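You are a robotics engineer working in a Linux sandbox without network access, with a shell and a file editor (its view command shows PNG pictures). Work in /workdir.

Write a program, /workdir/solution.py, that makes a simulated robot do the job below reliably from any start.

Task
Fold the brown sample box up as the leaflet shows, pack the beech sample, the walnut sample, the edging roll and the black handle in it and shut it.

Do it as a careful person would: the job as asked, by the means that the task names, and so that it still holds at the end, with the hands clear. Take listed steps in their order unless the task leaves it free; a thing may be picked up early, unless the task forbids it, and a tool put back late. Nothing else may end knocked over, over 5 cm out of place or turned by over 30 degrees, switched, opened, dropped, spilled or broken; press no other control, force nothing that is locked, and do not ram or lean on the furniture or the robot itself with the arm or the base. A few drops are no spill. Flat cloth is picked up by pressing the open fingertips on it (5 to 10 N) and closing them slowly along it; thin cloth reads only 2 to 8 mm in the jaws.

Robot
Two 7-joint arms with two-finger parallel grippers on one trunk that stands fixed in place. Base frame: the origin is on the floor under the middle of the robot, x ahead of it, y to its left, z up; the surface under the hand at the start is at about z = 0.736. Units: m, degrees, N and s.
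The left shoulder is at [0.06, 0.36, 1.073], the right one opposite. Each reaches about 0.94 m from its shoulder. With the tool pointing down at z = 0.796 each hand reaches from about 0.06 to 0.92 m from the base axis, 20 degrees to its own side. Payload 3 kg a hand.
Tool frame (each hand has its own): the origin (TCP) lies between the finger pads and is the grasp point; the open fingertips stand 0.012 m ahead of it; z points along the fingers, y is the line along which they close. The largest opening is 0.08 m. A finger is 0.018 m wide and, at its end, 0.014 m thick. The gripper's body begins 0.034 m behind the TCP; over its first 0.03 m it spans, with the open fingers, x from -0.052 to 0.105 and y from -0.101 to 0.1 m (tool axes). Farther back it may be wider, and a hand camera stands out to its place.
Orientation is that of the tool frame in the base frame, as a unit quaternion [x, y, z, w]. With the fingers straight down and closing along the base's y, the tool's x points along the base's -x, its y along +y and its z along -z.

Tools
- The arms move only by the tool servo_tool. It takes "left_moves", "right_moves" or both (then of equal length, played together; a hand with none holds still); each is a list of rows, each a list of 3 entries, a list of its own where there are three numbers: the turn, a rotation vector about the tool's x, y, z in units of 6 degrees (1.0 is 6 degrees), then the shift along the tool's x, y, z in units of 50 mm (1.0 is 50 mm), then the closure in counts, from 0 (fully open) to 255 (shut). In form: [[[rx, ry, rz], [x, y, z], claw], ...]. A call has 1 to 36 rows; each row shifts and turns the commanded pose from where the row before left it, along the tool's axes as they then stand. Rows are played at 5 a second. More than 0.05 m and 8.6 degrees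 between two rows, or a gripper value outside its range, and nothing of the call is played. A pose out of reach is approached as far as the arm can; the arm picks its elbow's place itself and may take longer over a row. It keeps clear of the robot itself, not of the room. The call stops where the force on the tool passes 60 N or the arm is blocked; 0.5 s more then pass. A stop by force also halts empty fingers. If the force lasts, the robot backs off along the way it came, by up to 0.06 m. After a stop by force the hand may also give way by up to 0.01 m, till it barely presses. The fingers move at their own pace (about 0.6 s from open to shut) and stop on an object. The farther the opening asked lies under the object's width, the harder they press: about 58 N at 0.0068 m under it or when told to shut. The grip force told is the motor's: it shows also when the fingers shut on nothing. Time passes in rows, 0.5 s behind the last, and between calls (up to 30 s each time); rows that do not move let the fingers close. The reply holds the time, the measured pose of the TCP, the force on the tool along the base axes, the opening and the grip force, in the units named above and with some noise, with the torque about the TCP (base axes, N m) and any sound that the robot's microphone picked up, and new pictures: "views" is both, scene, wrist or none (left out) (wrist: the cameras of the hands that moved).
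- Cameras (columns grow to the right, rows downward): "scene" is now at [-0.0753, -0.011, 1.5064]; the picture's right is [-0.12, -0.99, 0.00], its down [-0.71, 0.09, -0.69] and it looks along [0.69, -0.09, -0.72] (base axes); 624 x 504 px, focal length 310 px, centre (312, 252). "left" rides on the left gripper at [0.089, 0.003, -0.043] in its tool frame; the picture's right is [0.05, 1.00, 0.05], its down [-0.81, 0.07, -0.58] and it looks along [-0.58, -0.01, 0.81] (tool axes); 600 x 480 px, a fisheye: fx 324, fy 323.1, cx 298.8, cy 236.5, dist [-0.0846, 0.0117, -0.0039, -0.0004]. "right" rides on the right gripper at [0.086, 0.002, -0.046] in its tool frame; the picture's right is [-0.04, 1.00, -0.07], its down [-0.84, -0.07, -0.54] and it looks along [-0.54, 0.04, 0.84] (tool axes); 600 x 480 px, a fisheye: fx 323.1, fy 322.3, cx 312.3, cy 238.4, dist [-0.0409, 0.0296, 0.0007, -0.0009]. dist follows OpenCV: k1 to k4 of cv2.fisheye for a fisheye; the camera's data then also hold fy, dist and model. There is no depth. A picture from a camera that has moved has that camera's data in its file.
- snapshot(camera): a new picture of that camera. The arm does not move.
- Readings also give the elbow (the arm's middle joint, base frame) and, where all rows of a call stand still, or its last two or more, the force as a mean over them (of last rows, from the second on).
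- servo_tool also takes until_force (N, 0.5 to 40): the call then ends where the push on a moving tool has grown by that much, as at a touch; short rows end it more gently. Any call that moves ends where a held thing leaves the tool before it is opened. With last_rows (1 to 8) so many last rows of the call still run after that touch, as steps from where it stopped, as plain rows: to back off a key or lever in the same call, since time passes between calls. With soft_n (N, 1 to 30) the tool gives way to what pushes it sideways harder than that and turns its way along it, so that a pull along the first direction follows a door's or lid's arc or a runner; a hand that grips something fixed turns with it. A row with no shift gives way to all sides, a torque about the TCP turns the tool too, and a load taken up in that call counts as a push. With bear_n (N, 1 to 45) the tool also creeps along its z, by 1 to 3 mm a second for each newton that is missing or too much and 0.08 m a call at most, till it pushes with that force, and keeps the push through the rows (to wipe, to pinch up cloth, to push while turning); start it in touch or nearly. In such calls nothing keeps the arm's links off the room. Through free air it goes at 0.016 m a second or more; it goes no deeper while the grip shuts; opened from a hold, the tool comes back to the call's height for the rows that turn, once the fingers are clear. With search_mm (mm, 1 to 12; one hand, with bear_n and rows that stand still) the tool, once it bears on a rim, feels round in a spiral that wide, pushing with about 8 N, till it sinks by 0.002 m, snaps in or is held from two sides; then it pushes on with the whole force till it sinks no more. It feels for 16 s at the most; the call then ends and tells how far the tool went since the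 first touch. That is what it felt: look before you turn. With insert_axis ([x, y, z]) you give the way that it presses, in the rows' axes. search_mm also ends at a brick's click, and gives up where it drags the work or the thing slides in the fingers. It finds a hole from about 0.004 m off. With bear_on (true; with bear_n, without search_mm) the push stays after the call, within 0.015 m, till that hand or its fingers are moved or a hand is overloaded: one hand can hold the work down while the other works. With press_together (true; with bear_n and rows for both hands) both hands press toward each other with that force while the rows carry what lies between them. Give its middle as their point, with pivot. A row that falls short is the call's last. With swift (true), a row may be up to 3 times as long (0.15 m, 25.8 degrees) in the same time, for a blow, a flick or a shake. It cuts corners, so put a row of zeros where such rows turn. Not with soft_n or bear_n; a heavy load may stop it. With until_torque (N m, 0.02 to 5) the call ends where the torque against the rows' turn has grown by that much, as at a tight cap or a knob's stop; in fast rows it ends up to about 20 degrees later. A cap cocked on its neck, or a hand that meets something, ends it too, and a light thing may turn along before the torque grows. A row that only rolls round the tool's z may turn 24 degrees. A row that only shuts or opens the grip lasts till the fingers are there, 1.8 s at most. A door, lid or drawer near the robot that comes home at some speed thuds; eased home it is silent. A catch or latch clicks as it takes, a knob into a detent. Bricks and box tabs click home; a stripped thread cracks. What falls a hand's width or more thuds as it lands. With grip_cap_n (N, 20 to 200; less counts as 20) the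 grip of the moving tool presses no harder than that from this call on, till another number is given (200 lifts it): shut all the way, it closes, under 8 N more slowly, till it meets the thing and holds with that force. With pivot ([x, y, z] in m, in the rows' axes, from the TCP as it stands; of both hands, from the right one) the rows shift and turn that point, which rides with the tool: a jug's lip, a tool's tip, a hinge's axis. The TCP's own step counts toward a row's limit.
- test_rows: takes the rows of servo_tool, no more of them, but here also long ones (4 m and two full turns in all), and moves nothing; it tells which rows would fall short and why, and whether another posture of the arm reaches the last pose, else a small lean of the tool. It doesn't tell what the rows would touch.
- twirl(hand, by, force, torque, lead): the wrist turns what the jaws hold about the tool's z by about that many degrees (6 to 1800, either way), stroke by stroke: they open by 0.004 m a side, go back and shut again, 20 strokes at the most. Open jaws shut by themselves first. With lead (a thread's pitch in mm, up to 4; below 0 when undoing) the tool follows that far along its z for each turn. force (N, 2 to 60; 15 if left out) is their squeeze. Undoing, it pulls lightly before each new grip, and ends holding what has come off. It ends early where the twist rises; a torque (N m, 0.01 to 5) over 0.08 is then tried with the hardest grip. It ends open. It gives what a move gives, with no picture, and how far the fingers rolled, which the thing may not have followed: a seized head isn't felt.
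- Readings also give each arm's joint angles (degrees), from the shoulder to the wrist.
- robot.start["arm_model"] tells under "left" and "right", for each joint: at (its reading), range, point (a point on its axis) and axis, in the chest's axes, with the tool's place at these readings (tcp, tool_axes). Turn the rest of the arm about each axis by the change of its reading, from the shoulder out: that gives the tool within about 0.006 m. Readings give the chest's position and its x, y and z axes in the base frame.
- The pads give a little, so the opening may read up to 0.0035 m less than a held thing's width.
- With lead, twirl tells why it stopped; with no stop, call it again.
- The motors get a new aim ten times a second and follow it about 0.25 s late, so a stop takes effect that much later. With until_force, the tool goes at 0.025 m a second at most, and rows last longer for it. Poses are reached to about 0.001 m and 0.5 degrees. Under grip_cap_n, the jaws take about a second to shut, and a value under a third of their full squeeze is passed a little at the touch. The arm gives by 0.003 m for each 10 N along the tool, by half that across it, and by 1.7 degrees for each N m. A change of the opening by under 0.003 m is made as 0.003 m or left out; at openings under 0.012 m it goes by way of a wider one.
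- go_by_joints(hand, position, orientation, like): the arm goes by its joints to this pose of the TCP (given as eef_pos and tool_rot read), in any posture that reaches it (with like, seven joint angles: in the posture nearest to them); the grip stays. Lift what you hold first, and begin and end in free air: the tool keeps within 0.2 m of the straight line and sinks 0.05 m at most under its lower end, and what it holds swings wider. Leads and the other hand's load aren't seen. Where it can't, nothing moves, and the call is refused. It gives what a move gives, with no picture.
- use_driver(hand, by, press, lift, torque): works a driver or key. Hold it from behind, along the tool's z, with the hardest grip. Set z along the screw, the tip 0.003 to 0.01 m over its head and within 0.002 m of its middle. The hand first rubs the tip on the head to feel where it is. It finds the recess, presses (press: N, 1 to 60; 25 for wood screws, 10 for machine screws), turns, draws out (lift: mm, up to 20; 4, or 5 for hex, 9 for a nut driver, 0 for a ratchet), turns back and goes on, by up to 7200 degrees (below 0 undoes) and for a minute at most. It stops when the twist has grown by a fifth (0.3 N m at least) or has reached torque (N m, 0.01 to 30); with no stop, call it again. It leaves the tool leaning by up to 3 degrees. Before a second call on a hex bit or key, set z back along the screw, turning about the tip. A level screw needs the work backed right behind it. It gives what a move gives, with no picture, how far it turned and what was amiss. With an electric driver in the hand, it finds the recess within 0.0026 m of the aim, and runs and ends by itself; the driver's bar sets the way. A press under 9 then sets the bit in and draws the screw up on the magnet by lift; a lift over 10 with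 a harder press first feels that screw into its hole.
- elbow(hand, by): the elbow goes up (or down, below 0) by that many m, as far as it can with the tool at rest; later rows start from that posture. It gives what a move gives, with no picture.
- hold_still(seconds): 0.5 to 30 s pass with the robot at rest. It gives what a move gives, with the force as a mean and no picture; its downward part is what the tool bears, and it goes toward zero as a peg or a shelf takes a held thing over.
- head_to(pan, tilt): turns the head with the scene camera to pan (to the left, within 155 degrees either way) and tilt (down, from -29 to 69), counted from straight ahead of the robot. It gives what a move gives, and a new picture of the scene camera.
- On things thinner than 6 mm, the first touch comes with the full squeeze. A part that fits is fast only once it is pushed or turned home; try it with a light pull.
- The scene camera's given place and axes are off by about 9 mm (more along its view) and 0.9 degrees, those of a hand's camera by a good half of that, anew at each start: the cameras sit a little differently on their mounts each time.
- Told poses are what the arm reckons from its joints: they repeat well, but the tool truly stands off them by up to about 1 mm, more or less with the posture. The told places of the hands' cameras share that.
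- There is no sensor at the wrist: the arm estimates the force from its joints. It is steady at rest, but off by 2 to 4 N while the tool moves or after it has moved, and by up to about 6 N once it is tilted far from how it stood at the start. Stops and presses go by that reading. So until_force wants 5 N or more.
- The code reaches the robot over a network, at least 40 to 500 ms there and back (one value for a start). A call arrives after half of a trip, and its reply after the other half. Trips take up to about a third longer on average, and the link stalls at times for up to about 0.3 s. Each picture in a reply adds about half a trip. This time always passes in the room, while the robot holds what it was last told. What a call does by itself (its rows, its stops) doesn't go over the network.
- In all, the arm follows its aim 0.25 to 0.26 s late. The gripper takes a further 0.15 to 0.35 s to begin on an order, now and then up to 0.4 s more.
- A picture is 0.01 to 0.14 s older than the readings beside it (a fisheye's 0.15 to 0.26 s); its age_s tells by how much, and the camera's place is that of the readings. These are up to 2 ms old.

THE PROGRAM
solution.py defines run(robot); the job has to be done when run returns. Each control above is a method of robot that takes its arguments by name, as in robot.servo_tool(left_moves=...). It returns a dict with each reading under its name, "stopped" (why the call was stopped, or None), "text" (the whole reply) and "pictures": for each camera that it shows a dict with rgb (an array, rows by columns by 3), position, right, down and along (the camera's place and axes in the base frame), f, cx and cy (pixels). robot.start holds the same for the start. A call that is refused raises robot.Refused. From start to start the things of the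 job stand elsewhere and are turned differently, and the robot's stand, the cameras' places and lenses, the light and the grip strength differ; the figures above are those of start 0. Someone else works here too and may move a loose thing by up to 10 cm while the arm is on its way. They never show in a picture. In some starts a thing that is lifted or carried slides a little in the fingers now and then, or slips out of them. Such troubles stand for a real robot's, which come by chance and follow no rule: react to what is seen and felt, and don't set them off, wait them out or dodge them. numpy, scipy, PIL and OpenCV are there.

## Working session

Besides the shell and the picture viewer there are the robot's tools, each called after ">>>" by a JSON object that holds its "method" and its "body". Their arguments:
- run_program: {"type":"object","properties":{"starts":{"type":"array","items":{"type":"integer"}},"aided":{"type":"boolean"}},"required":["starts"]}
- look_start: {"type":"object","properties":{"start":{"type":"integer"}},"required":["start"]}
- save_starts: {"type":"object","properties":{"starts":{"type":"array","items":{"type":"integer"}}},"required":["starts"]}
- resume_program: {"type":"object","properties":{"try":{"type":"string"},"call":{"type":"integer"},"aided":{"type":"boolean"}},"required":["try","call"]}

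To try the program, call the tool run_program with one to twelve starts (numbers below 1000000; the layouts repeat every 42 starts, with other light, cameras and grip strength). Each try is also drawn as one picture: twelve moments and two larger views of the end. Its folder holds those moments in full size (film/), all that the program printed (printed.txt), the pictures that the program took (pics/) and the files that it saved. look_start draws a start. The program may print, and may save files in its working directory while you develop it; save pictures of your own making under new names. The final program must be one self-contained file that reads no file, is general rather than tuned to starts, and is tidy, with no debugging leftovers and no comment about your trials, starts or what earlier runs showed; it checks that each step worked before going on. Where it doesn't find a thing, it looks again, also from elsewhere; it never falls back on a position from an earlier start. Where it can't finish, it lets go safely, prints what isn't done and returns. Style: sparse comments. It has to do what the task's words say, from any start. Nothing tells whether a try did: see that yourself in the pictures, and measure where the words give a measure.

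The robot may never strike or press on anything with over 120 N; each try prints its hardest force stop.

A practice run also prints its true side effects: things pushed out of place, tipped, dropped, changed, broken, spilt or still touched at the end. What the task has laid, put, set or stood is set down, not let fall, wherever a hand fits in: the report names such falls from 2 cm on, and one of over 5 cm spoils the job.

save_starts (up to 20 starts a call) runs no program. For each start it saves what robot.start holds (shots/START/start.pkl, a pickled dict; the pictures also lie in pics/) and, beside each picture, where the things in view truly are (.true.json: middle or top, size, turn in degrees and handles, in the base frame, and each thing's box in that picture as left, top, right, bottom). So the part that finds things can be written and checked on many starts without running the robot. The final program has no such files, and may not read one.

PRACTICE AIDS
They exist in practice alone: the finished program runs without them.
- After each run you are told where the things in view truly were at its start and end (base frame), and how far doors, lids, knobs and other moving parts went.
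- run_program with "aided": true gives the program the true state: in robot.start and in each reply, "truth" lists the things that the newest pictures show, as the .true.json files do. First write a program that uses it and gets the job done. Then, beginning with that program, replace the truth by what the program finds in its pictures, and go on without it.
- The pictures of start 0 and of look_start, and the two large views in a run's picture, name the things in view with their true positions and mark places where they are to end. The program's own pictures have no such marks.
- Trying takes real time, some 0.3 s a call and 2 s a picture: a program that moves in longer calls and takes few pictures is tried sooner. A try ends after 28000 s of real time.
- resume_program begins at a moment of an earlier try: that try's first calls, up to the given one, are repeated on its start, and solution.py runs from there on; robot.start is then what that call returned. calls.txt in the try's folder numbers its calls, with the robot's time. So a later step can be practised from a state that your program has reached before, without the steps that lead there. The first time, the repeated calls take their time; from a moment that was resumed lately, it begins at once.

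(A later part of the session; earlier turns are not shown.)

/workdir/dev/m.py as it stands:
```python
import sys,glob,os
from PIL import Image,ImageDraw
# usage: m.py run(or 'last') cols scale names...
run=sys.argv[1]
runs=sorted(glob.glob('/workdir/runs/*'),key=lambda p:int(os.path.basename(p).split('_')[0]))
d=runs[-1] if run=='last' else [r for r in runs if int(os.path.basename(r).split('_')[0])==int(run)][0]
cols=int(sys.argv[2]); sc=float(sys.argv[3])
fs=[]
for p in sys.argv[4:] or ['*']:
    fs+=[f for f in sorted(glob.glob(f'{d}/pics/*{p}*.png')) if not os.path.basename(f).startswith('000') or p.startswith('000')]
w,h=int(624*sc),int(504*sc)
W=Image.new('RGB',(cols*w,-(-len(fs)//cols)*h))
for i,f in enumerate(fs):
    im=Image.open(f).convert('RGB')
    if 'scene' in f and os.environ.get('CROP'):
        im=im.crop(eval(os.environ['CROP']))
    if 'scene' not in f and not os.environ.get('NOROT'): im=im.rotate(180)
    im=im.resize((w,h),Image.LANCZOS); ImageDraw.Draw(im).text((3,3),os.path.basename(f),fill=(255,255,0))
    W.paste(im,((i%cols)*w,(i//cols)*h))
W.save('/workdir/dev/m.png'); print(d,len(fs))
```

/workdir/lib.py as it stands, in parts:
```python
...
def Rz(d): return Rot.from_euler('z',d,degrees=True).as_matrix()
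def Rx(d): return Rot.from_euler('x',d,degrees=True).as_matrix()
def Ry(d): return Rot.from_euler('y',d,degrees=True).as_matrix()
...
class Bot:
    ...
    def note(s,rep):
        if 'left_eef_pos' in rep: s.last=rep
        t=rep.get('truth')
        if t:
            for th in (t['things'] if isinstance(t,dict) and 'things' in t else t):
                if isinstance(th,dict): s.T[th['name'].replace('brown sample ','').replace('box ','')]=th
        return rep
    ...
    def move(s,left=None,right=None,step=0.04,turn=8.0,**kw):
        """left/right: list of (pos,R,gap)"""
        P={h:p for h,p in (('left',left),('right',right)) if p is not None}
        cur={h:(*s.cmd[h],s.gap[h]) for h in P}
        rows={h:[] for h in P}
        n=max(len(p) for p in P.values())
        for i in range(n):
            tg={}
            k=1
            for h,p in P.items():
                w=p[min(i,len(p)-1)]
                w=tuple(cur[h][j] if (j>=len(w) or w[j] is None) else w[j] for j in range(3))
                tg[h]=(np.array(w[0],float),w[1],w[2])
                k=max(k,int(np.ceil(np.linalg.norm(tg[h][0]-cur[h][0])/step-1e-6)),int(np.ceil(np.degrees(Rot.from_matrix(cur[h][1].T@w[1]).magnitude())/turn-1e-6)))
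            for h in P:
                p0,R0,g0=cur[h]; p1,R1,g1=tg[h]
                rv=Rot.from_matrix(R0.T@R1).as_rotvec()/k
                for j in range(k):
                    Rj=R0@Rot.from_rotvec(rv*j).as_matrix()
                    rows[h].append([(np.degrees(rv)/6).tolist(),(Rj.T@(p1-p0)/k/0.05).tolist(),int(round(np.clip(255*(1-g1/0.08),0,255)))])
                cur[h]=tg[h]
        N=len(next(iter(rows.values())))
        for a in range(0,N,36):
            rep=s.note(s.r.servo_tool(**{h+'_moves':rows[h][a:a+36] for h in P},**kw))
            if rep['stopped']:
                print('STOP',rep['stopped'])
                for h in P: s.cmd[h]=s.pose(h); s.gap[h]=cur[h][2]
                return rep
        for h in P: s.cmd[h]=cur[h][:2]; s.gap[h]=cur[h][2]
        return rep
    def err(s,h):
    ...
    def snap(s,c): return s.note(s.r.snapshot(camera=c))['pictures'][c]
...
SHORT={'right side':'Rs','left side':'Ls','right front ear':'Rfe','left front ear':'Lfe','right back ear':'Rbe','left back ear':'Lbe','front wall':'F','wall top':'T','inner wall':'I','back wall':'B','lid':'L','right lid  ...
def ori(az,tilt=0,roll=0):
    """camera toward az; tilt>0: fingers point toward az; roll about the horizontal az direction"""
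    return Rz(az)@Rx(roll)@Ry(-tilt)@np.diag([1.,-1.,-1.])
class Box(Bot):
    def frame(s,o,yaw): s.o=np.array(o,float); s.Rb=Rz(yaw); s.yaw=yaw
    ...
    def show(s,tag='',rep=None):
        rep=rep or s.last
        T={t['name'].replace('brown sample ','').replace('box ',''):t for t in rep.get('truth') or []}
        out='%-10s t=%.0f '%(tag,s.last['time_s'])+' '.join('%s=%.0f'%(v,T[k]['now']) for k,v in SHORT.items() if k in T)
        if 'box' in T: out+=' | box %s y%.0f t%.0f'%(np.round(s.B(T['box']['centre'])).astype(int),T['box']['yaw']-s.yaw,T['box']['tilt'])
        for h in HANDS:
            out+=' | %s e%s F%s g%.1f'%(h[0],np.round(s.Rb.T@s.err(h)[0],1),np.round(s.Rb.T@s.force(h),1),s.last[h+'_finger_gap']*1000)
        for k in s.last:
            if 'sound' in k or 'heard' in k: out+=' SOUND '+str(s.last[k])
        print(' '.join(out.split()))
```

>>> {"method": "run_program", "body": {"starts": [0], "aided": true}}

```text
start 0: the program ran to its end; ended at 19 s after 21 calls; force stops 0; side effects: none; picture: runs/008_start0/film.png
truly, at the start (base frame, m): brown sample box middle [0.551, 0.012, 0.737], turned 82.0 degrees; beech sample middle [0.739, -0.143, 0.745], turned -3.0 degrees; brown sample box inside top [0.549, 0.012, 0.738], turned 82.0 degrees; walnut sample middle [0.663, -0.218, 0.745], turned 61.0 degrees; edging roll middle [0.682, -0.309, 0.746], turned -154.0 degrees; black handle middle [0.889, -0.161, 0.742], turned 94.0 degrees; brown sample box right side middle [0.566, 0.122, 0.737], turned to 0.0 degrees (shut 90.0, open 0.0); brown sample box right front ear middle [0.672, 0.108, 0.737], turned to -0.0 degrees (shut 90.0, open 0.0); brown sample box right back ear middle [0.461, 0.136, 0.737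], turned to 0.0 degrees (shut 90.0, open 0.0); brown sample box front wall middle [0.656, -0.002, 0.737], turned to -0.0 degrees (shut 90.0, open 0.0); brown sample box wall top middle [0.684, -0.006, 0.737], turned to -0.0 degrees (shut 90.0, open 0.0); brown sample box back wall middle [0.445, 0.026, 0.737], turned to -0.0 degrees (shut 90.0, open 0.0); brown sample box inner wall middle [0.711, -0.01, 0.737], turned to 0.0 degrees (shut 90.0, open 0.0); brown sample box left side middle [0.536, -0.098, 0.737], turned to 0.0 degrees (shut 90.0, open 0.0); brown sample box left front ear middle [0.643, -0.112, 0.737], turned to -0.0 degrees (shut 90.0, open 0.0); brown sample box right lid wing middle [0.356, 0.14, 0.737], turned to 0.0 degrees (shut 90.0, open 0.0)
truly, at the end (base frame, m): brown sample box middle [0.549, 0.0, 0.737], turned 80.0 degrees; beech sample middle [0.739, -0.143, 0.745], turned -3.0 degrees; brown sample box inside top [0.547, 0.0, 0.739], turned 80.0 degrees; walnut sample middle [0.663, -0.218, 0.745], turned 61.0 degrees; edging roll middle [0.682, -0.309, 0.746], turned -154.0 degrees; black handle middle [0.889, -0.161, 0.742], turned 94.0 degrees; brown sample box left side middle [0.53, -0.11, 0.738], turned to 1.1 degrees (shut 90.0, open 0.0); brown sample box right side middle [0.568, 0.109, 0.737], turned to 1.1 degrees (shut 90.0, open 0.0); brown sample box left front ear middle [0.636, -0.128, 0.738], turned to 1.3 degrees (shut 90.0, open 0.0); brown sample box right back ear middle [0.463, 0.127, 0.738], turned to 0.1 degrees (shut 90.0, open 0.0); brown sample box left back ear middle [0.426, -0.092, 0.738], turned to 1.2 degrees (shut 90.0, open 0.0); brown sample box right front ear middle [0.674, 0.091, 0.737],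 turned to 0.1 degrees (shut 90.0, open 0.0); brown sample box front wall middle [0.654, -0.018, 0.737], turned to 0.6 degrees (shut 90.0, open 0.0); brown sample box back wall middle [0.444, 0.018, 0.737], turned to -0.1 degrees (shut 90.0, open 0.0); brown sample box wall top middle [0.681, -0.023, 0.738], turned to 0.5 degrees (shut 90.0, open 0.0); brown sample box inner wall middle [0.708, -0.028, 0.738], turned to 0.4 degrees (shut 90.0, open 0.0)
truly, parts that move: brown sample box right side turns from 90 (shut) to 0 (open) degrees: 0 at the start, 0 to 1.5 on the way, 1.1 at the end; brown sample box right front ear turns from 90 (shut) to 0 (open) degrees: -0 at the start, -0 to 0.1 on the way, 0.1 at the end; brown sample box right back ear turns from 90 (shut) to 0 (open) degrees: 0 at the start, 0 to 0.1 on the way, 0.1 at the end; brown sample box front wall turns from 90 (shut) to 0 (open) degrees: -0 at the start, -0.8 to 0.6 on the way, 0.6 at the end; brown sample box wall top turns from 90 (shut) to 0 (open) degrees: -0 at the start, -0.1 to 0.5 on the way, 0.5 at the end; brown sample box back wall turns from 90 (shut) to 0 (open) degrees: -0 at the start, -1.3 to -0 on the way, -0.1 at the end; brown sample box inner wall turns from 90 (shut) to 0 (open) degrees: 0 at the start, -0.1 to 0.4 on the way, 0.4 at the end; brown sample box left side turns from 90 (shut) to 0 (open) degrees: 0 at the start, 0 to 1.3 on the way, 1.1 at the end
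e=-0 Lfe=-0 Rbe=0 Lbe=0 F=-0 T=-0 B=-0 Rw=0 | box [0 0 2] y-0 t0 | l e[-0.1 0.1 3.1] F[0.7 2.5 6.9] g39.8 | r e[ 0.2 -0.4 2.5] F[-1.3 1.6 8.8] g40.0
z-3 t=9 Rs=0 Ls=0 Rfe=-0 Lfe=-0 Rbe=0 Lbe=0 F=-0 T=-0 B=-0 Rw=0 | box [0 0 2] y-0 t0 | l e[-0.1 0.1 4.1] F[0.9 3.2 9.2] g39.8 | r e[ 0.2 -0.4 3.5] F[-1.8 2.5 11. ] g40.0
{1: np.float64(1.1000000000000014), -1: np.float64(0.5000000000000675)}
up t=10 Rs=0 Ls=0 Rfe=-0 Lfe=-0 Rbe=0 Lbe=0 F=-0 T=-0 B=-0 Rw=0 | box [0 0 2] y-0 t0 | l e[ 0. 0.2 -0.5] F[0.1 0.6 0.4] g40.0 | r e[ 0.2 -0.2 -0.6] F[-0.3 0.2 1.7] g40.0
x147.0 t=11 Rs=0 Ls=0 Rfe=-0 Lfe=-0 Rbe=0 Lbe=0 F=-0 T=-0 B=-0 Lw=0 | box [0 0 2] y-0 t0 | l e[ 0.6 0.1 -0.6] F[0.1 0.3 0.1] g40.0 | r e[-0.4 -0. -0.4] F[-1.3 -0.5 -1.2] g40.0
x146.0 t=11 Rs=0 Ls=0 Rfe=-0 Lfe=-0 Rbe=0 Lbe=0 F=-0 T=-0 B=-0 Rw=0 | box [0 0 2] y-0 t0 | l e[ 0.1 0.2 -0.4] F[ 0.1 0.1 -0.3] g40.0 | r e[-0.5 -0. -0.4] F[-1.5 -0.7 -0.5] g40.0
x145.0 t=12 Rs=0 Ls=0 Rfe=-0 Lfe=-0 Rbe=0 Lbe=0 F=-0 T=-0 B=-0 Rw=0 | box [0 0 2] y-0 t0 | l e[ 0.2 0.1 -0.6] F[ 0.3 0.5 -0.5] g40.0 | r e[-0.6 -0.1 -0.4] F[-1.8 -1. 0.2] g40.0
x144.0 t=13 Rs=-0 Ls=-0 Rfe=0 Lfe=0 Rbe=0 Lbe=0 F=0 T=0 B=-0 Rw=0 | box [0 0 2] y-0 t0 | l e[ 0.1 0.2 -0.5] F[0.4 0.9 0. ] g40.0 | r e[-0.7 -0.2 -0.5] F[-1.8 -0.4 0.3] g40.0
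x143.5 t=14 Rs=-0 Ls=-0 Rfe=0 Lfe=0 Rbe=0 Lbe=0 F=0 T=-0 B=-0 Rw=0 | box [0 0 2] y-0 t0 | l e[ 0.7 0.2 -0.5] F[2.6 1. 0.2] g40.0 | r e[-0.5 0.1 -0.2] F[-3.8 -0.2 0.4] g40.0
a5 t=15 Rs=-0 Ls=-0 Rfe=0 Lfe=0 Rbe=0 Lbe=0 F=0 T=-0 B=-1 Rw=0 | box [0 0 5] y-0 t0 | l e[ 0.4 0.3 -0.5] F[ 2.5 0.9 -0.5] g40.0 | r e[-0.7 0.1 -1.7] F[-2.4 -1. -0.3] g40.0
a10 t=16 Rs=-0 Ls=-0 Rfe=0 Lfe=0 Rbe=0 Lbe=0 F=-0 T=-0 B=-1 Rw=0 | box [ 0 0 10] y1 t0 | l e[ 1. -0. -0.2] F[ 3.1 1. -0.5] g40.0 | r e[-0.8 -0.5 -0.6] F[-3.5 -0.4 -0.5] g40.0
a20 t=16 Rs=-0 Ls=-0 Rfe=0 Lfe=0 Rbe=0 Lbe=0 F=-0 T=-0 B=-1 Rw=0 | box [ 0 0 18] y-0 t0 | l e[ 2. -0.1 -0.5] F[ 7.2 1.2 -0.5] g40.0 | r e[-3.1 -0.9 -1.6] F[-6.9 0.4 -0.6] g40.0
a30 t=17 Rs=-0 Ls=-0 Rfe=0 Lfe=0 Rbe=0 Lbe=0 F=-0 T=-0 B=-1 Rw=0 | box [ 1 0 25] y1 t0 | l e[ 6.4 0.1 -0.5] F[13.4 1.3 -0.9] g40.0 | r e[-4.9 -0.7 -1.1] F[-14.7 -1.2 -1.9] g40.0
a40 t=18 Rs=-0 Ls=-0 Rfe=0 Lfe=0 Rbe=0 Lbe=0 F=-0 T=-0 B=-1 Rw=0 | box [ 1 -1 31] y-0 t0 | l e[10.4 -0.7 -1.3] F[23.9 0.5 0. ] g40.0 | r e[-9.6 -0.9 -3.2] F[-24.5 -0.4 -0.5] g40.0
a50 t=19 Rs=2 Ls=1 Rfe=-0 Lfe=-0 Rbe=0 Lbe=-0 F=-1 T=-0 I=-0 B=-0 | box [-10 0 10] y-1 t2 | l e[ 3.7 -0.1 -0.3] F[-3.4 -0.7 0. ] g40.0 | r e[-2. -0.9 -0.1] F[ 3.1 -1.9 0.6] g40.0
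```

```bash
cd /workdir; cat > solution.py <<'E'
import sys,os
sys.path.insert(0,'/workdir')
from lib import *
def run(robot):
    b=Box(robot); b.frame([0.551,0.012,0.7358],82.35)
    W=b.W
    b.move(left=[W([20,0,150],ori(0,25),60),W([20,0,10],ori(0,25),60,(9,0,12))],right=[W([-152,0,150],ori(180),40),W([-152,0,5],ori(180),40)]); b.show('over')
    b.move(left=[W([20,0,-2],ori(0,25),60,(9,0,12))],right=[W([-152,0,0.6],ori(180),40)],step=0.004); b.show('hold')
    for x in (145,144,143.5):
        b.move(right=[W([-x,0,0.6],ori(180))]); b.show('x%.1f'%x)
    r=143.5-9-86.5
    for a in (5,10,20,30,40,50):
        t=np.radians(a)
        b.move(right=[W([-(86.5+9+r*np.cos(t)+2*np.sin(t)),0,0.6+r*np.sin(t)],ori(180))]); b.show('a%d'%a)
    b.snap('scene');b.snap('left');b.snap('right')
    b.move(right=[W([-160,0,30],ori(180))],step=0.01); b.show('back')
    b.note(robot.hold_still(seconds=10)); b.show('wait')
    for x in (110,100,95,90,85):
        b.move(right=[W([-x,0,20],ori(180,30),None,(-9,0,12))],step=0.01); b.show('x%d'%x)
    b.move(right=[W([-130,0,20],ori(180,30),None,(-9,0,12))],step=0.01); b.show('back')
    for x in (80,75,70):
        b.move(right=[W([-x,0,35],ori(180,40),None,(-9,0,12))],step=0.01); b.show('x%d'%x)
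        b.move(right=[W([-120,0,35],ori(180,40),None,(-9,0,12))],step=0.01); b.show('back')
    b.note(robot.hold_still(seconds=30)); b.show('wait')
    b.snap('scene');b.snap('left');b.snap('right')
E
```

```text
(no output)
```

>>> {"method": "run_program", "body": {"starts": [0], "aided": true}}

```text
start 0: the program ran to its end; ended at 76 s after 32 calls; force stops 0; side effects: none; picture: runs/009_start0/film.png
truly, at the start (base frame, m): brown sample box middle [0.551, 0.012, 0.737], turned 82.0 degrees; beech sample middle [0.739, -0.143, 0.745], turned -3.0 degrees; brown sample box inside top [0.549, 0.012, 0.738], turned 82.0 degrees; walnut sample middle [0.663, -0.218, 0.745], turned 61.0 degrees; edging roll middle [0.682, -0.309, 0.746], turned -154.0 degrees; black handle middle [0.889, -0.161, 0.742], turned 94.0 degrees; brown sample box right side middle [0.566, 0.122, 0.737], turned to 0.0 degrees (shut 90.0, open 0.0); brown sample box right front ear middle [0.672, 0.108, 0.737], turned to -0.0 degrees (shut 90.0, open 0.0); brown sample box right back ear middle [0.461, 0.136, 0.737], turned to 0.0 degrees (shut 90.0, open 0.0); brown sample box front wall middle [0.656, -0.002, 0.737], turned to -0.0 degrees (shut 90.0, open 0.0); brown sample box wall top middle [0.684, -0.006, 0.737], turned to -0.0 degrees (shut 90.0, open 0.0); brown sample box back wall middle [0.445, 0.026, 0.737], turned to -0.0 degrees (shut 90.0, open 0.0); brown sample box inner wall middle [0.711, -0.01, 0.737], turned to 0.0 degrees (shut 90.0, open 0.0); brown sample box left side middle [0.536, -0.098, 0.737], turned to 0.0 degrees (shut 90.0, open 0.0); brown sample box left front ear middle [0.643, -0.112, 0.737], turned to -0.0 degrees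 (shut 90.0, open 0.0); brown sample box right lid wing middle [0.356, 0.14, 0.737], turned to 0.0 degrees (shut 90.0, open 0.0)
truly, at the end (base frame, m): brown sample box middle [0.551, 0.012, 0.737], turned 82.0 degrees; beech sample middle [0.739, -0.143, 0.745], turned -3.0 degrees; brown sample box inside top [0.549, 0.012, 0.738], turned 82.0 degrees; walnut sample middle [0.663, -0.218, 0.745], turned 61.0 degrees; edging roll middle [0.682, -0.309, 0.746], turned -154.0 degrees; black handle middle [0.889, -0.161, 0.742], turned 94.0 degrees; brown sample box right side middle [0.566, 0.122, 0.737], turned to 0.0 degrees (shut 90.0, open 0.0); brown sample box front wall middle [0.656, -0.002, 0.737], turned to -0.0 degrees (shut 90.0, open 0.0); brown sample box back wall middle [0.445, 0.026, 0.737], turned to -0.0 degrees (shut 90.0, open 0.0); brown sample box left side middle [0.536, -0.098, 0.737], turned to 0.0 degrees (shut 90.0, open 0.0); brown sample box wall top middle [0.684, -0.006, 0.737], turned to -0.0 degrees (shut 90.0, open 0.0); brown sample box right front ear middle [0.672, 0.108, 0.737], turned to -0.0 degrees (shut 90.0, open 0.0); brown sample box right back ear middle [0.461, 0.136, 0.737], turned to 0.0 degrees (shut 90.0, open 0.0); brown sample box left back ear middle [0.431, -0.084, 0.737], turned to 0.0 degrees (shut 90.0, open 0.0); brown sample box inner wall middle [0.711, -0.01, 0.737], turned to 0.0 degrees (shut 90.0, open 0.0); brown sample box left front ear middle [0.643, -0.112, 0.737], turned to -0.0 degrees (shut 90.0, open 0.0)
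truly, parts that move: brown sample box right side turns from 90 (shut) to 0 (open) degrees: 0 at the start, 0 to 0 on the way, 0 at the end; brown sample box right front ear turns from 90 (shut) to 0 (open) degrees: -0 at the start, -0 to -0 on the way, -0 at the end; brown sample box right back ear turns from 90 (shut) to 0 (open) degrees: 0 at the start, 0 to 0 on the way, 0 at the end; brown sample box front wall turns from 90 (shut) to 0 (open) degrees: -0 at the start, -0 to -0 on the way, -0 at the end; brown sample box wall top turns from 90 (shut) to 0 (open) degrees: -0 at the start, -0 to -0 on the way, -0 at the end; brown sample box back wall turns from 90 (shut) to 0 (open) degrees: -0 at the start, -0 to -0 on the way, -0 at the end; brown sample box inner wall turns from 90 (shut) to 0 (open) degrees: 0 at the start, 0 to 0 on the way, 0 at the end; brown sample box left side turns from 90 (shut) to 0 (open) degrees: 0 at the start, 0 to 0 on the way, 0 at the end
0 | box [0 0 1] y-0 t0 | l e[-0. 0.1 0.1] F[0.9 1.1 0. ] g59.9 | r e[-37.8 -1.8 56.8] F[-0.8 -1.3 0.3] g40.0
wait t=30 Rs=0 Ls=0 Rfe=-0 Lfe=-0 Rbe=0 Lbe=0 F=-0 T=-0 I=0 B=-0 | box [0 0 1] y-0 t0 | l e[-0. 0.1 0.1] F[0.8 1. 0. ] g59.9 | r e[-37.6 -1.8 56.7] F[-0.7 -1.2 0.6] g40.0
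x110 t=31 Rs=0 Ls=0 Rfe=-0 Lfe=-0 Rbe=0 Lbe=0 F=-0 T=-0 I=0 B=-0 | box [0 0 1] y-0 t0 | l e[-0.1 0.1 0.1] F[1. 1. 0.3] g59.9 | r e[-77.4 -2.7 63.3] F[-0.4 0.2 0. ] g40.0
x100 t=32 Rs=0 Ls=0 Rfe=-0 Lfe=-0 Rbe=0 Lbe=0 F=-0 T=-0 I=0 B=-0 | box [0 0 1] y-0 t0 | l e[0.1 0.1 0.1] F[1.1 1. 0.2] g59.9 | r e[-87.6 -2.7 63.3] F[-0.3 0.3 0. ] g40.0
x95 t=32 Rs=0 Ls=0 Rfe=-0 Lfe=-0 Rbe=0 Lbe=0 F=-0 T=-0 I=0 B=-0 | box [0 0 1] y-0 t0 | l e[0.1 0.1 0.1] F[1.1 1. 0.2] g59.9 | r e[-92.5 -2.8 63.3] F[-0.4 0.4 0.1] g40.0
x90 t=33 Rs=0 Ls=0 Rfe=-0 Lfe=-0 Rbe=0 Lbe=0 F=-0 T=-0 I=0 B=-0 | box [0 0 1] y-0 t0 | l e[0.1 0.1 0.1] F[1.1 1. 0.3] g59.9 | r e[-97.5 -2.8 63.3] F[-0.4 0.4 0.1] g40.0
x85 t=34 Rs=0 Ls=0 Rfe=-0 Lfe=-0 Rbe=0 Lbe=0 F=-0 T=-0 I=0 B=-0 | box [0 0 1] y-0 t0 | l e[0.1 0.1 0.1] F[1. 0.9 0.2] g59.9 | r e[-102.5 -2.8 63.3] F[-0.4 0.4 0. ] g40.0
back t=36 Rs=0 Ls=0 Rfe=-0 Lfe=-0 Rbe=0 Lbe=0 F=-0 T=-0 I=0 B=-0 | box [0 0 1] y-0 t0 | l e[0. 0. 0.] F[1.1 0.9 0.2] g59.9 | r e[-98.4 0.7 44.1] F[-0.3 -1.7 0.9] g40.0
x80 t=37 Rs=0 Ls=0 Rfe=-0 Lfe=-0 Rbe=0 Lbe=0 F=-0 T=-0 I=0 B=-0 | box [0 0 1] y-0 t0 | l e[0.1 0.1 0.1] F[1.1 1.5 0. ] g59.9 | r e[-131.3 -0.9 46.4] F[-0.7 -1.3 -0.1] g40.0
back t=38 Rs=0 Ls=0 Rfe=-0 Lfe=-0 Rbe=0 Lbe=0 F=-0 T=-0 I=0 B=-0 | box [0 0 1] y-0 t0 | l e[-0. 0.1 0.1] F[1.2 1.6 0. ] g59.9 | r e[-126.1 2.9 26.7] F[ 0. -0.8 0.4] g40.0
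x75 t=40 Rs=0 Ls=0 Rfe=-0 Lfe=-0 Rbe=0 Lbe=0 F=-0 T=-0 I=0 B=-0 | box [0 0 1] y-0 t0 | l e[-0. 0.1 0.1] F[1.1 1.5 0. ] g59.9 | r e[-136.1 -0.1 47.2] F[-1. -0.9 0.4] g40.0
back t=42 Rs=0 Ls=0 Rfe=-0 Lfe=-0 Rbe=0 Lbe=0 F=-0 T=-0 I=0 B=-0 | box [0 0 1] y-0 t0 | l e[-0. 0.1 0.1] F[1.1 1.6 0.1] g59.9 | r e[-130.1 2.5 24.2] F[ 1. -0.4 -1. ] g40.0
x70 t=43 Rs=0 Ls=0 Rfe=-0 Lfe=-0 Rbe=0 Lbe=0 F=-0 T=-0 I=0 B=-0 | box [0 0 1] y-0 t0 | l e[-0. 0.1 0.1] F[1.1 1.6 0.1] g59.9 | r e[-140.8 -0.1 46.3] F[-1.2 -1.3 -0.4] g40.0
back t=45 Rs=0 Ls=0 Rfe=-0 Lfe=-0 Rbe=0 Lbe=0 F=-0 T=-0 I=0 B=-0 | box [0 0 1] y-0 t0 | l e[-0. 0.1 0.1] F[1.1 1.7 0.1] g59.9 | r e[-134.5 3.4 22.3] F[-0.5 -0.5 0.4] g40.0
wait t=75 Rs=0 Ls=0 Rfe=-0 Lfe=-0 Rbe=0 Lbe=0 F=-0 T=-0 I=0 B=-0 | box [0 0 1] y-0 t0 | l e[-0.1 0.1 0.1] F[1. 1.6 0. ] g59.9 | r e[-134.3 3.4 22. ] F[-0.5 -0.6 0.6] g40.0
```

```bash
cd /workdir; cat > dev/p <<'E'
#!/bin/bash
d=$(ls -d /workdir/runs/* | sort -V | tail -${1:-1})
for x in $d; do echo "== $x"; cat $x/log.txt 2>/dev/null || cat $x/printed.txt; done
E
chmod +x dev/p; dev/p
```

```text
== /workdir/runs/009_start0
STOP stopped in row 13 (left hand): the arm was blocked (arm near the other arm); the commanded pose is now the measured one
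over t=4 Rs=0 Ls=0 Rfe=-0 Lfe=-0 Rbe=0 Lbe=0 F=-0 T=-0 I=0 B=-0 | box [0 0 1] y-0 t0 | l e[0. 0. 0.] F[0.6 0.3 0.4] g59.9 | r e[0. 0. 0.] F[-2.1 -1. -0.4] g40.0
STOP stopped in row 19 (left hand): the arm was blocked (arm near the other arm); the commanded pose is now the measured one
hold t=10 Rs=0 Ls=0 Rfe=-0 Lfe=-0 Rbe=0 Lbe=0 F=-0 T=-0 I=0 B=-0 | box [0 0 1] y-0 t0 | l e[0. 0. 0.] F[0.7 1.8 0.4] g59.9 | r e[0. 0. 0.] F[-0.8 -0.9 0.3] g40.0
x145.0 t=10 Rs=0 Ls=0 Rfe=-0 Lfe=-0 Rbe=0 Lbe=0 F=-0 T=-0 I=0 B=-0 | box [0 0 1] y-0 t0 | l e[0.1 0. 0. ] F[1. 0.9 0.2] g59.9 | r e[-20.1 -4.7 93.1] F[-1.3 -0.4 -0.3] g40.0
x144.0 t=11 Rs=0 Ls=0 Rfe=-0 Lfe=-0 Rbe=0 Lbe=0 F=-0 T=-0 I=0 B=-0 | box [0 0 1] y-0 t0 | l e[0.1 0.1 0.1] F[0.9 1.1 0.3] g59.9 | r e[-21.3 -4.6 93.1] F[-1.1 -0.6 -0.1] g40.0
x143.5 t=12 Rs=0 Ls=0 Rfe=-0 Lfe=-0 Rbe=0 Lbe=0 F=-0 T=-0 I=0 B=-0 | box [0 0 1] y-0 t0 | l e[-0. 0.1 0.1] F[1. 1.1 0.2] g59.9 | r e[-21.8 -4.6 93.2] F[-1. -0.6 -0.2] g40.0
a5 t=13 Rs=0 Ls=0 Rfe=-0 Lfe=-0 Rbe=0 Lbe=0 F=-0 T=-0 I=0 B=-0 | box [0 0 1] y-0 t0 | l e[0.1 0.1 0.1] F[0.9 1.1 0.3] g59.9 | r e[-21.8 -4.6 89. ] F[-1. -0.5 0. ] g40.0
a10 t=14 Rs=0 Ls=0 Rfe=-0 Lfe=-0 Rbe=0 Lbe=0 F=-0 T=-0 I=0 B=-0 | box [0 0 1] y-0 t0 | l e[0.1 0.1 0.1] F[0.9 1.1 0.3] g59.9 | r e[-22.1 -4.6 84.9] F[-1.2 -0.6 -0.1] g40.0
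a20 t=14 Rs=0 Ls=0 Rfe=-0 Lfe=-0 Rbe=0 Lbe=0 F=-0 T=-0 I=0 B=-0 | box [0 0 1] y-0 t0 | l e[0.1 0.1 0.1] F[1. 1.1 0.3] g59.9 | r e[-24. -4.6 76.8] F[-1.2 -0.6 0. ] g40.0
a30 t=15 Rs=0 Ls=0 Rfe=-0 Lfe=-0 Rbe=0 Lbe=0 F=-0 T=-0 I=0 B=-0 | box [0 0 1] y-0 t0 | l e[0.1 0.1 0.1] F[0.9 1.1 0.3] g59.9 | r e[-27.2 -4.6 69.2] F[-1.1 -0.6 -0.1] g40.0
a40 t=16 Rs=0 Ls=0 Rfe=-0 Lfe=-0 Rbe=0 Lbe=0 F=-0 T=-0 I=0 B=-0 | box [0 0 1] y-0 t0 | l e[-0. 0.1 0.1] F[0.9 1.1 0.2] g59.9 | r e[-31.7 -4.6 62.3] F[-1. -0.5 -0.1] g40.0
a50 t=17 Rs=0 Ls=0 Rfe=-0 Lfe=-0 Rbe=0 Lbe=0 F=-0 T=-0 I=0 B=-0 | box [0 0 1] y-0 t0 | l e[0.1 0.1 0.1] F[1. 1.1 0.3] g59.9 | r e[-37.4 -4.6 56.4] F[-1.1 -0.5 0. ] g40.0
back t=19 Rs=0 Ls=0 Rfe=-0 Lfe=-0 Rbe=0 Lbe=0 F=-0 T=-0 I=0 B=-0 | box [0 0 1] y-0 t0 | l e[-0. 0.1 0.1] F[0.9 1.1 0. ] g59.9 | r e[-37.8 -1.8 56.8] F[-0.8 -1.3 0.3] g40.0
wait t=30 Rs=0 Ls=0 Rfe=-0 Lfe=-0 Rbe=0 Lbe=0 F=-0 T=-0 I=0 B=-0 | box [0 0 1] y-0 t0 | l e[-0. 0.1 0.1] F[0.8 1. 0. ] g59.9 | r e[-37.6 -1.8 56.7] F[-0.7 -1.2 0.6] g40.0
x110 t=31 Rs=0 Ls=0 Rfe=-0 Lfe=-0 Rbe=0 Lbe=0 F=-0 T=-0 I=0 B=-0 | box [0 0 1] y-0 t0 | l e[-0.1 0.1 0.1] F[1. 1. 0.3] g59.9 | r e[-77.4 -2.7 63.3] F[-0.4 0.2 0. ] g40.0
x100 t=32 Rs=0 Ls=0 Rfe=-0 Lfe=-0 Rbe=0 Lbe=0 F=-0 T=-0 I=0 B=-0 | box [0 0 1] y-0 t0 | l e[0.1 0.1 0.1] F[1.1 1. 0.2] g59.9 | r e[-87.6 -2.7 63.3] F[-0.3 0.3 0. ] g40.0
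x95 t=32 Rs=0 Ls=0 Rfe=-0 Lfe=-0 Rbe=0 Lbe=0 F=-0 T=-0 I=0 B=-0 | box [0 0 1] y-0 t0 | l e[0.1 0.1 0.1] F[1.1 1. 0.2] g59.9 | r e[-92.5 -2.8 63.3] F[-0.4 0.4 0.1] g40.0
x90 t=33 Rs=0 Ls=0 Rfe=-0 Lfe=-0 Rbe=0 Lbe=0 F=-0 T=-0 I=0 B=-0 | box [0 0 1] y-0 t0 | l e[0.1 0.1 0.1] F[1.1 1. 0.3] g59.9 | r e[-97.5 -2.8 63.3] F[-0.4 0.4 0.1] g40.0
x85 t=34 Rs=0 Ls=0 Rfe=-0 Lfe=-0 Rbe=0 Lbe=0 F=-0 T=-0 I=0 B=-0 | box [0 0 1] y-0 t0 | l e[0.1 0.1 0.1] F[1. 0.9 0.2] g59.9 | r e[-102.5 -2.8 63.3] F[-0.4 0.4 0. ] g40.0
back t=36 Rs=0 Ls=0 Rfe=-0 Lfe=-0 Rbe=0 Lbe=0 F=-0 T=-0 I=0 B=-0 | box [0 0 1] y-0 t0 | l e[0. 0. 0.] F[1.1 0.9 0.2] g59.9 | r e[-98.4 0.7 44.1] F[-0.3 -1.7 0.9] g40.0
x80 t=37 Rs=0 Ls=0 Rfe=-0 Lfe=-0 Rbe=0 Lbe=0 F=-0 T=-0 I=0 B=-0 | box [0 0 1] y-0 t0 | l e[0.1 0.1 0.1] F[1.1 1.5 0. ] g59.9 | r e[-131.3 -0.9 46.4] F[-0.7 -1.3 -0.1] g40.0
back t=38 Rs=0 Ls=0 Rfe=-0 Lfe=-0 Rbe=0 Lbe=0 F=-0 T=-0 I=0 B=-0 | box [0 0 1] y-0 t0 | l e[-0. 0.1 0.1] F[1.2 1.6 0. ] g59.9 | r e[-126.1 2.9 26.7] F[ 0. -0.8 0.4] g40.0
x75 t=40 Rs=0 Ls=0 Rfe=-0 Lfe=-0 Rbe=0 Lbe=0 F=-0 T=-0 I=0 B=-0 | box [0 0 1] y-0 t0 | l e[-0. 0.1 0.1] F[1.1 1.5 0. ] g59.9 | r e[-136.1 -0.1 47.2] F[-1. -0.9 0.4] g40.0
back t=42 Rs=0 Ls=0 Rfe=-0 Lfe=-0 Rbe=0 Lbe=0 F=-0 T=-0 I=0 B=-0 | box [0 0 1] y-0 t0 | l e[-0. 0.1 0.1] F[1.1 1.6 0.1] g59.9 | r e[-130.1 2.5 24.2] F[ 1. -0.4 -1. ] g40.0
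x70 t=43 Rs=0 Ls=0 Rfe=-0 Lfe=-0 Rbe=0 Lbe=0 F=-0 T=-0 I=0 B=-0 | box [0 0 1] y-0 t0 | l e[-0. 0.1 0.1] F[1.1 1.6 0.1] g59.9 | r e[-140.8 -0.1 46.3] F[-1.2 -1.3 -0.4] g40.0
back t=45 Rs=0 Ls=0 Rfe=-0 Lfe=-0 Rbe=0 Lbe=0 F=-0 T=-0 I=0 B=-0 | box [0 0 1] y-0 t0 | l e[-0. 0.1 0.1] F[1.1 1.7 0.1] g59.9 | r e[-134.5 3.4 22.3] F[-0.5 -0.5 0.4] g40.0
wait t=75 Rs=0 Ls=0 Rfe=-0 Lfe=-0 Rbe=0 Lbe=0 F=-0 T=-0 I=0 B=-0 | box [0 0 1] y-0 t0 | l e[-0.1 0.1 0.1] F[1. 1.6 0. ] g59.9 | r e[-134.3 3.4 22. ] F[-0.5 -0.6 0.6] g40.0
```

```bash
cd /workdir; ls runs/009_start0/pics | grep png | tr '\n' ' '; python3 dev/m.py 9 3 1.0 01
```

```text
000_left.png 000_right.png 000_scene.png 014_scene.png 015_left.png 016_right.png 036_scene.png 037_left.png 038_right.png /workdir/runs/009_start0 3
```

View /workdir/dev/m.png

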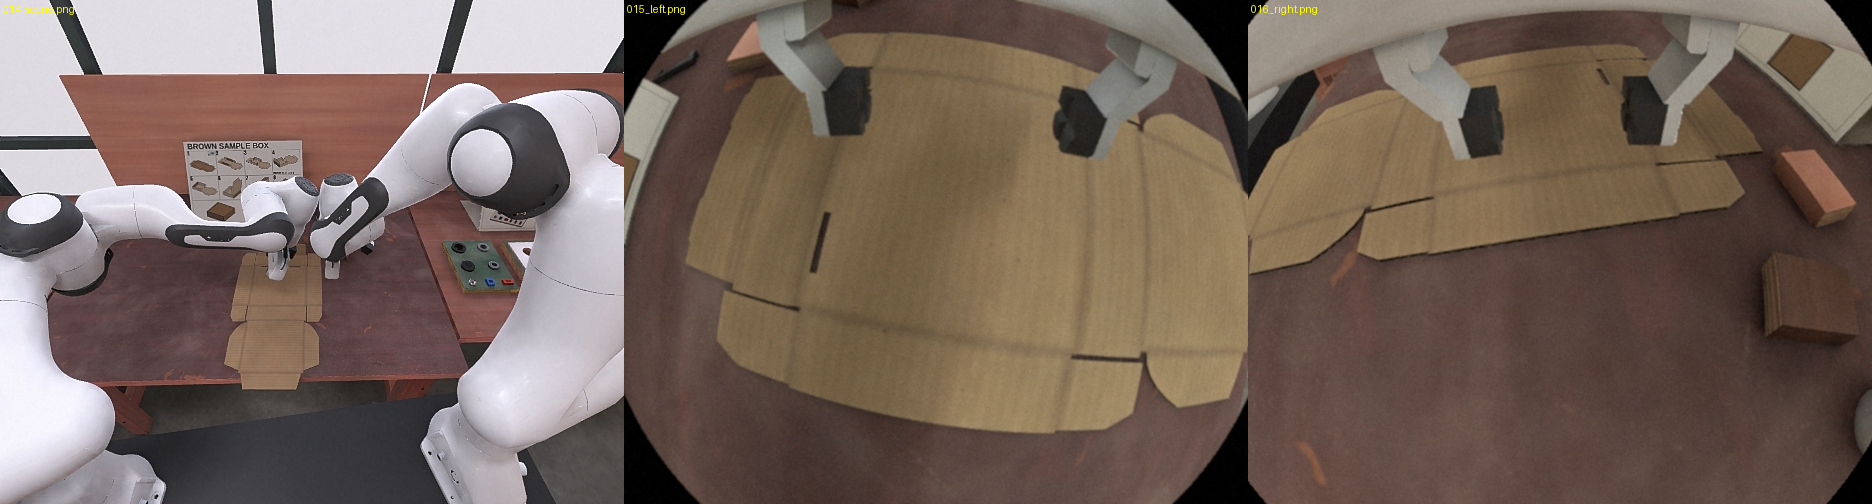

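```bash
cd /workdir; python3 - <<'E'
s=open('lib.py').read()
s=s.replace('''def ori(az,tilt=0,roll=0):
    """camera toward az; tilt>0: fingers point toward az; roll about the horizontal az direction"""
    return Rz(az)@Rx(roll)@Ry(-tilt)@np.diag([1.,-1.,-1.])''','''def ori(az,lean=0,roll=0):
    """camera toward az; lean>0: body leans toward az; roll>0: body leans toward az+90"""
    return Rz(az)@Rx(-roll)@Ry(lean)@np.diag([1.,-1.,-1.])''')
s=s.replace("HANDS=","def log(*a):\n    with open('log.txt','a') as f: print(*a,file=f)\nclass Stop(Exception): pass\nHANDS=",1)
s=s.replace("print('STOP',rep['stopped'])","log('STOP',rep['stopped'][:110])").replace("print(' '.join(out.split()))","log(' '.join(out.split()))")
s=s.replace("s.gap[h]=cur[h][2]\n                return rep","s.gap[h]=cur[h][2]\n                if 'until_force' not in kw and not getattr(s,'lax',0):\n                    s.show('stop'); s.snap('scene'); raise Stop(rep['stopped'])\n                return rep")
s=s.replace("for k,v in SHORT.items() if k in T)","for k,v in SHORT.items() if k in T and abs(T[k]['now'])>0.5)")
open('lib.py','w').write(s)
s=open('solution.py').read()
s=s.replace("ori(180,30),None,(-9,0,12)","ori(180,30),None,(-9,0,12)")
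open('solution.py','w').write(s)
E
```

```text
(no output)
```

>>> {"method": "run_program", "body": {"starts": [0], "aided": true}}

```text
start 0: the program ran to its end; ended at 73 s after 32 calls; force stops 0; side effects: sb box is still touched; picture: runs/010_start0/film.png
truly, at the start (base frame, m): brown sample box middle [0.551, 0.012, 0.737], turned 82.0 degrees; beech sample middle [0.739, -0.143, 0.745], turned -3.0 degrees; brown sample box inside top [0.549, 0.012, 0.738], turned 82.0 degrees; walnut sample middle [0.663, -0.218, 0.745], turned 61.0 degrees; edging roll middle [0.682, -0.309, 0.746], turned -154.0 degrees; black handle middle [0.889, -0.161, 0.742], turned 94.0 degrees; brown sample box right side middle [0.566, 0.122, 0.737], turned to 0.0 degrees (shut 90.0, open 0.0); brown sample box right front ear middle [0.672, 0.108, 0.737], turned to -0.0 degrees (shut 90.0, open 0.0); brown sample box right back ear middle [0.461, 0.136, 0.737], turned to 0.0 degrees (shut 90.0, open 0.0); brown sample box front wall middle [0.656, -0.002, 0.737], turned to -0.0 degrees (shut 90.0, open 0.0); brown sample box wall top middle [0.684, -0.006, 0.737], turned to -0.0 degrees (shut 90.0, open 0.0); brown sample box back wall middle [0.445, 0.026, 0.737], turned to -0.0 degrees (shut 90.0, open 0.0); brown sample box inner wall middle [0.711, -0.01, 0.737], turned to 0.0 degrees (shut 90.0, open 0.0); brown sample box left side middle [0.536, -0.098, 0.737], turned to 0.0 degrees (shut 90.0, open 0.0); brown sample box left front ear middle [0.643, -0.112, 0.737], turned to -0.0 degrees (shut 90.0, open 0.0); brown sample box right lid wing middle [0.356, 0.14, 0.737], turned to 0.0 degrees (shut 90.0, open 0.0)
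truly, at the end (base frame, m): brown sample box middle [0.551, 0.012, 0.737], turned 82.0 degrees; beech sample middle [0.739, -0.143, 0.745], turned -3.0 degrees; brown sample box inside top [0.549, 0.012, 0.738], turned 82.0 degrees; walnut sample middle [0.663, -0.218, 0.745], turned 61.0 degrees; black handle middle [0.889, -0.161, 0.742], turned 94.0 degrees; brown sample box left side middle [0.536, -0.098, 0.737], turned to 1.1 degrees (shut 90.0, open 0.0); brown sample box right side middle [0.566, 0.122, 0.737], turned to 0.0 degrees (shut 90.0, open 0.0); brown sample box front wall middle [0.656, -0.002, 0.737], turned to -0.0 degrees (shut 90.0, open 0.0); brown sample box back wall middle [0.446, 0.026, 0.737], turned to 0.0 degrees (shut 90.0, open 0.0); brown sample box left back ear middle [0.431, -0.084, 0.737], turned to -0.0 degrees (shut 90.0, open 0.0); brown sample box left front ear middle [0.643, -0.112, 0.737], turned to -0.0 degrees (shut 90.0, open 0.0); brown sample box wall top middle [0.684, -0.006, 0.737], turned to -0.0 degrees (shut 90.0, open 0.0); brown sample box right back ear middle [0.461, 0.136, 0.737], turned to 0.0 degrees (shut 90.0, open 0.0); brown sample box right front ear middle [0.672, 0.108, 0.737], turned to -0.0 degrees (shut 90.0, open 0.0); brown sample box inner wall middle [0.711, -0.009, 0.737], turned to 0.0 degrees (shut 90.0, open 0.0); brown sample box lid middle [0.345, 0.039, 0.737], turned to -0.0 degrees (shut 90.0, open 0.0)
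truly, parts that move: brown sample box right side turns from 90 (shut) to 0 (open) degrees: 0 at the start, 0 to 0 on the way, 0 at the end; brown sample box right front ear turns from 90 (shut) to 0 (open) degrees: -0 at the start, -0 to -0 on the way, -0 at the end; brown sample box right back ear turns from 90 (shut) to 0 (open) degrees: 0 at the start, 0 to 0 on the way, 0 at the end; brown sample box front wall turns from 90 (shut) to 0 (open) degrees: -0 at the start, -0 to -0 on the way, -0 at the end; brown sample box wall top turns from 90 (shut) to 0 (open) degrees: -0 at the start, -0 to -0 on the way, -0 at the end; brown sample box back wall turns from 90 (shut) to 0 (open) degrees: -0 at the start, -0 to -0 on the way, 0 at the end; brown sample box inner wall turns from 90 (shut) to 0 (open) degrees: 0 at the start, 0 to 0 on the way, 0 at the end; brown sample box left side turns from 90 (shut) to 0 (open) degrees: 0 at the start, 0 to 3 on the way, 1.1 at the end
```

```bash
cd /workdir; dev/p
```

```text
== /workdir/runs/010_start0
over t=4 | box [0 0 1] y-0 t0 | l e[-0.7 0.4 -0.2] F[-0. 0.2 -1.1] g59.9 | r e[-0.3 -0.5 0. ] F[-1.6 -0.7 -0.7] g40.0
hold t=5 | box [0 0 1] y-0 t0 | l e[-0.6 -0.3 4.7] F[-1.9 -0.3 7.5] g59.9 | r e[-0.3 -0.6 0.3] F[-0. -0.5 0.3] g40.0
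x145.0 t=6 | box [0 0 1] y-0 t0 | l e[-0.6 -0.3 4.7] F[-2.3 -0.4 7.3] g59.9 | r e[-0.4 0.1 -0.3] F[-1.5 -0.9 1.8] g40.0
x144.0 t=7 | box [0 0 1] y-0 t0 | l e[-0.6 -0.3 4.7] F[-1.8 -0.1 7.5] g59.9 | r e[-0.6 -0. -0.3] F[-3.2 -1.6 0.9] g40.0
x143.5 t=8 | box [0 0 1] y-0 t0 | l e[-0.6 -0.3 4.7] F[-1.8 -0.1 7.6] g59.9 | r e[-1. -0. -0.3] F[-3.7 -1.7 1. ] g39.8
a5 t=8 Ls=3 | box [0 0 1] y-0 t0 | l e[-0.6 -0.3 4.7] F[-1.8 -0.1 7.5] g59.9 | r e[-0.9 0.1 -0.7] F[-2.8 -2.7 -1.2] g39.8
a10 t=9 Ls=1 | box [0 0 1] y-0 t0 | l e[-0.6 -0.3 4.7] F[-1.8 -0.1 7.4] g59.9 | r e[-0.1 0.1 -0. ] F[-0.6 -1. -0.4] g40.0
a20 t=10 Ls=1 | box [0 0 1] y-0 t0 | l e[-0.6 -0.3 4.7] F[-1.8 -0.3 7.3] g59.9 | r e[-0.4 -0.1 -0.2] F[-1. -0.1 -0.8] g40.0
a30 t=11 Ls=1 | box [0 0 1] y-0 t0 | l e[-0.6 -0.3 4.7] F[-1.8 -0.2 7.3] g59.9 | r e[-0.3 0.2 0.2] F[-0.2 -0.8 0.2] g40.0
a40 t=12 Ls=1 | box [0 0 1] y-0 t0 | l e[-0.6 -0.3 4.7] F[-2.1 -0.6 6.8] g59.9 | r e[-1. 0.1 -0.3] F[-1.4 0.5 -0.1] g40.0
a50 t=13 Ls=1 | box [0 0 1] y-0 t0 | l e[-0.6 -0.3 4.7] F[-2.2 -0.7 6.8] g59.9 | r e[-0.8 -0.4 0. ] F[-1.5 -0.4 -0.8] g40.0
back t=15 Ls=1 | box [0 0 1] y-0 t0 | l e[-0.6 -0.3 4.7] F[-1.1 0.2 7.8] g59.9 | r e[-0.1 0.4 -0.2] F[ 0.9 -1.2 0.8] g40.0
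wait t=25 Ls=1 | box [0 0 1] y-0 t0 | l e[-0.5 -0.3 4.7] F[-1.5 -0.1 7.5] g59.9 | r e[-0.1 0.3 0.1] F[ 0.6 -1.3 0.9] g40.0
x110 t=27 Ls=1 | box [0 0 1] y-0 t0 | l e[-0.6 -0.3 4.7] F[-0. 0.1 7. ] g59.9 | r e[-0.8 -0.5 0.4] F[-0. -0.4 -0.8] g40.0
x100 t=28 Ls=1 | box [0 0 1] y-0 t0 | l e[-0.6 -0.3 4.7] F[-1. 0.3 7.6] g59.9 | r e[-0.2 -0.6 0.5] F[-0.3 -1.6 -0.7] g40.0
x95 t=29 Ls=1 | box [0 0 1] y-0 t0 | l e[-0.6 -0.3 4.7] F[0. 0.4 7.5] g59.9 | r e[ 0.1 -0.1 0.1] F[-0.7 -0.4 -0.5] g40.0
x90 t=29 Ls=1 | box [0 0 1] y-0 t0 | l e[-0.6 -0.3 4.7] F[0.1 0.4 7.5] g59.9 | r e[ 0.1 -0.2 0.3] F[-1.4 -0.1 -0.1] g40.0
x85 t=30 Ls=1 | box [0 0 1] y-0 t0 | l e[-0.6 -0.3 4.7] F[-0.7 0.3 7.4] g59.9 | r e[0. 0. 0.7] F[-0.7 -0.6 0.5] g40.0
back t=32 Ls=1 | box [0 0 1] y-0 t0 | l e[-0.6 -0.3 4.7] F[0.8 1. 8.5] g59.9 | r e[-0.8 0.2 0.4] F[ 0.8 0.8 -0.7] g40.0
x80 t=34 Ls=1 | box [0 0 1] y-0 t0 | l e[-0.6 -0.3 4.7] F[0.5 0.5 7.7] g59.9 | r e[-0.2 -0.1 0.7] F[-1.1 -0. 0.1] g40.0
back t=35 Ls=1 | box [0 0 1] y-0 t0 | l e[-0.6 -0.3 4.7] F[0. 0.4 7.6] g59.9 | r e[-0.5 0.3 0.5] F[0.4 0.7 0.3] g40.0
x75 t=37 Ls=1 | box [0 0 1] y-0 t0 | l e[-0.6 -0.3 4.7] F[-1. 0.3 7.4] g59.9 | r e[-0.1 -0.4 -0.1] F[-1.2 0.2 0.3] g40.0
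back t=38 Ls=1 | box [0 0 1] y-0 t0 | l e[-0.6 -0.3 4.7] F[0.7 0.6 7.8] g59.9 | r e[-0.2 0.2 -0.7] F[-0.4 -1.2 0.1] g40.0
x70 t=40 Ls=1 | box [0 0 1] y-0 t0 | l e[-0.6 -0.4 4.7] F[-0.7 0.3 7.6] g59.9 | r e[ 0.4 -0.1 -0.4] F[-0.6 -0.2 1.2] g40.0
back t=42 Ls=1 | box [0 0 1] y-0 t0 | l e[-0.6 -0.4 4.7] F[-0.1 0.5 7.8] g59.9 | r e[0.2 0.4 0.6] F[1.7 0.2 1.8] g40.0
wait t=72 Ls=1 | box [0 0 1] y-0 t0 | l e[-0.6 -0.4 4.7] F[-0.5 0.4 7.6] g59.9 | r e[0.2 0.1 0.5] F[1.7 0.3 1.9] g40.0
```

```bash
cd /workdir; cat > solution.py <<'E'
import sys,os
sys.path.insert(0,'/workdir')
from lib import *
def run(robot):
    b=Box(robot); b.frame([0.551,0.012,0.7358],82.35)
    W=b.W
    b.move(left=[W([20,0,150],ori(0,25),60),W([20,0,10],ori(0,25),60,(9,0,12))],right=[W([-152,0,150],ori(180),40),W([-152,0,5],ori(180),40)]); b.show('over')
    b.move(left=[W([20,0,-8],ori(0,25),60,(9,0,12))],right=[W([-152,0,0.3],ori(180),40)],step=0.004); b.show('hold')
    for pre in (2.5,4,6):
        b.move(right=[W([-155,0,10],ori(180)),W([-155,0,0.3],ori(180))])
        b.move(right=[W([-(144.7-pre),0,0.3],ori(180))],step=0.003); b.show('pre%.1f'%pre)
        r=49.2-pre
        for a in (3,6,10,20,30,40,50,60):
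            t=np.radians(a)
            b.move(right=[W([-(86.5+9+r*np.cos(t)+2*np.sin(t)),0,0.3+r*np.sin(t)],ori(180))],step=0.003); b.show('a%d'%a)
            if a>=10 and b.T['left side']['now']<a*0.3: break
        else: break
    b.snap('scene');b.snap('right')
    b.move(right=[W([-160,0,30],ori(180))],step=0.01); b.show('back')
    b.note(robot.hold_still(seconds=10)); b.show('wait')
    b.move(right=[W([-160,0,20],ori(180,30),None,(-9,0,12))],step=0.01)
    for x in (110,100,95,90,85):
        b.move(right=[W([-x,0,20],ori(180,30),None,(-9,0,12))],step=0.01); b.show('x%d'%x)
    b.move(right=[W([-130,0,20],ori(180,30),None,(-9,0,12))],step=0.01); b.show('back')
    for x in (80,75,70):
        b.move(right=[W([-x,0,35],ori(180,40),None,(-9,0,12))],step=0.01); b.show('x%d'%x)
        b.move(right=[W([-120,0,35],ori(180,40),None,(-9,0,12))],step=0.01); b.show('back')
    b.note(robot.hold_still(seconds=30)); b.show('wait')
    b.snap('scene');b.snap('right')
E
```

```text
(no output)
```

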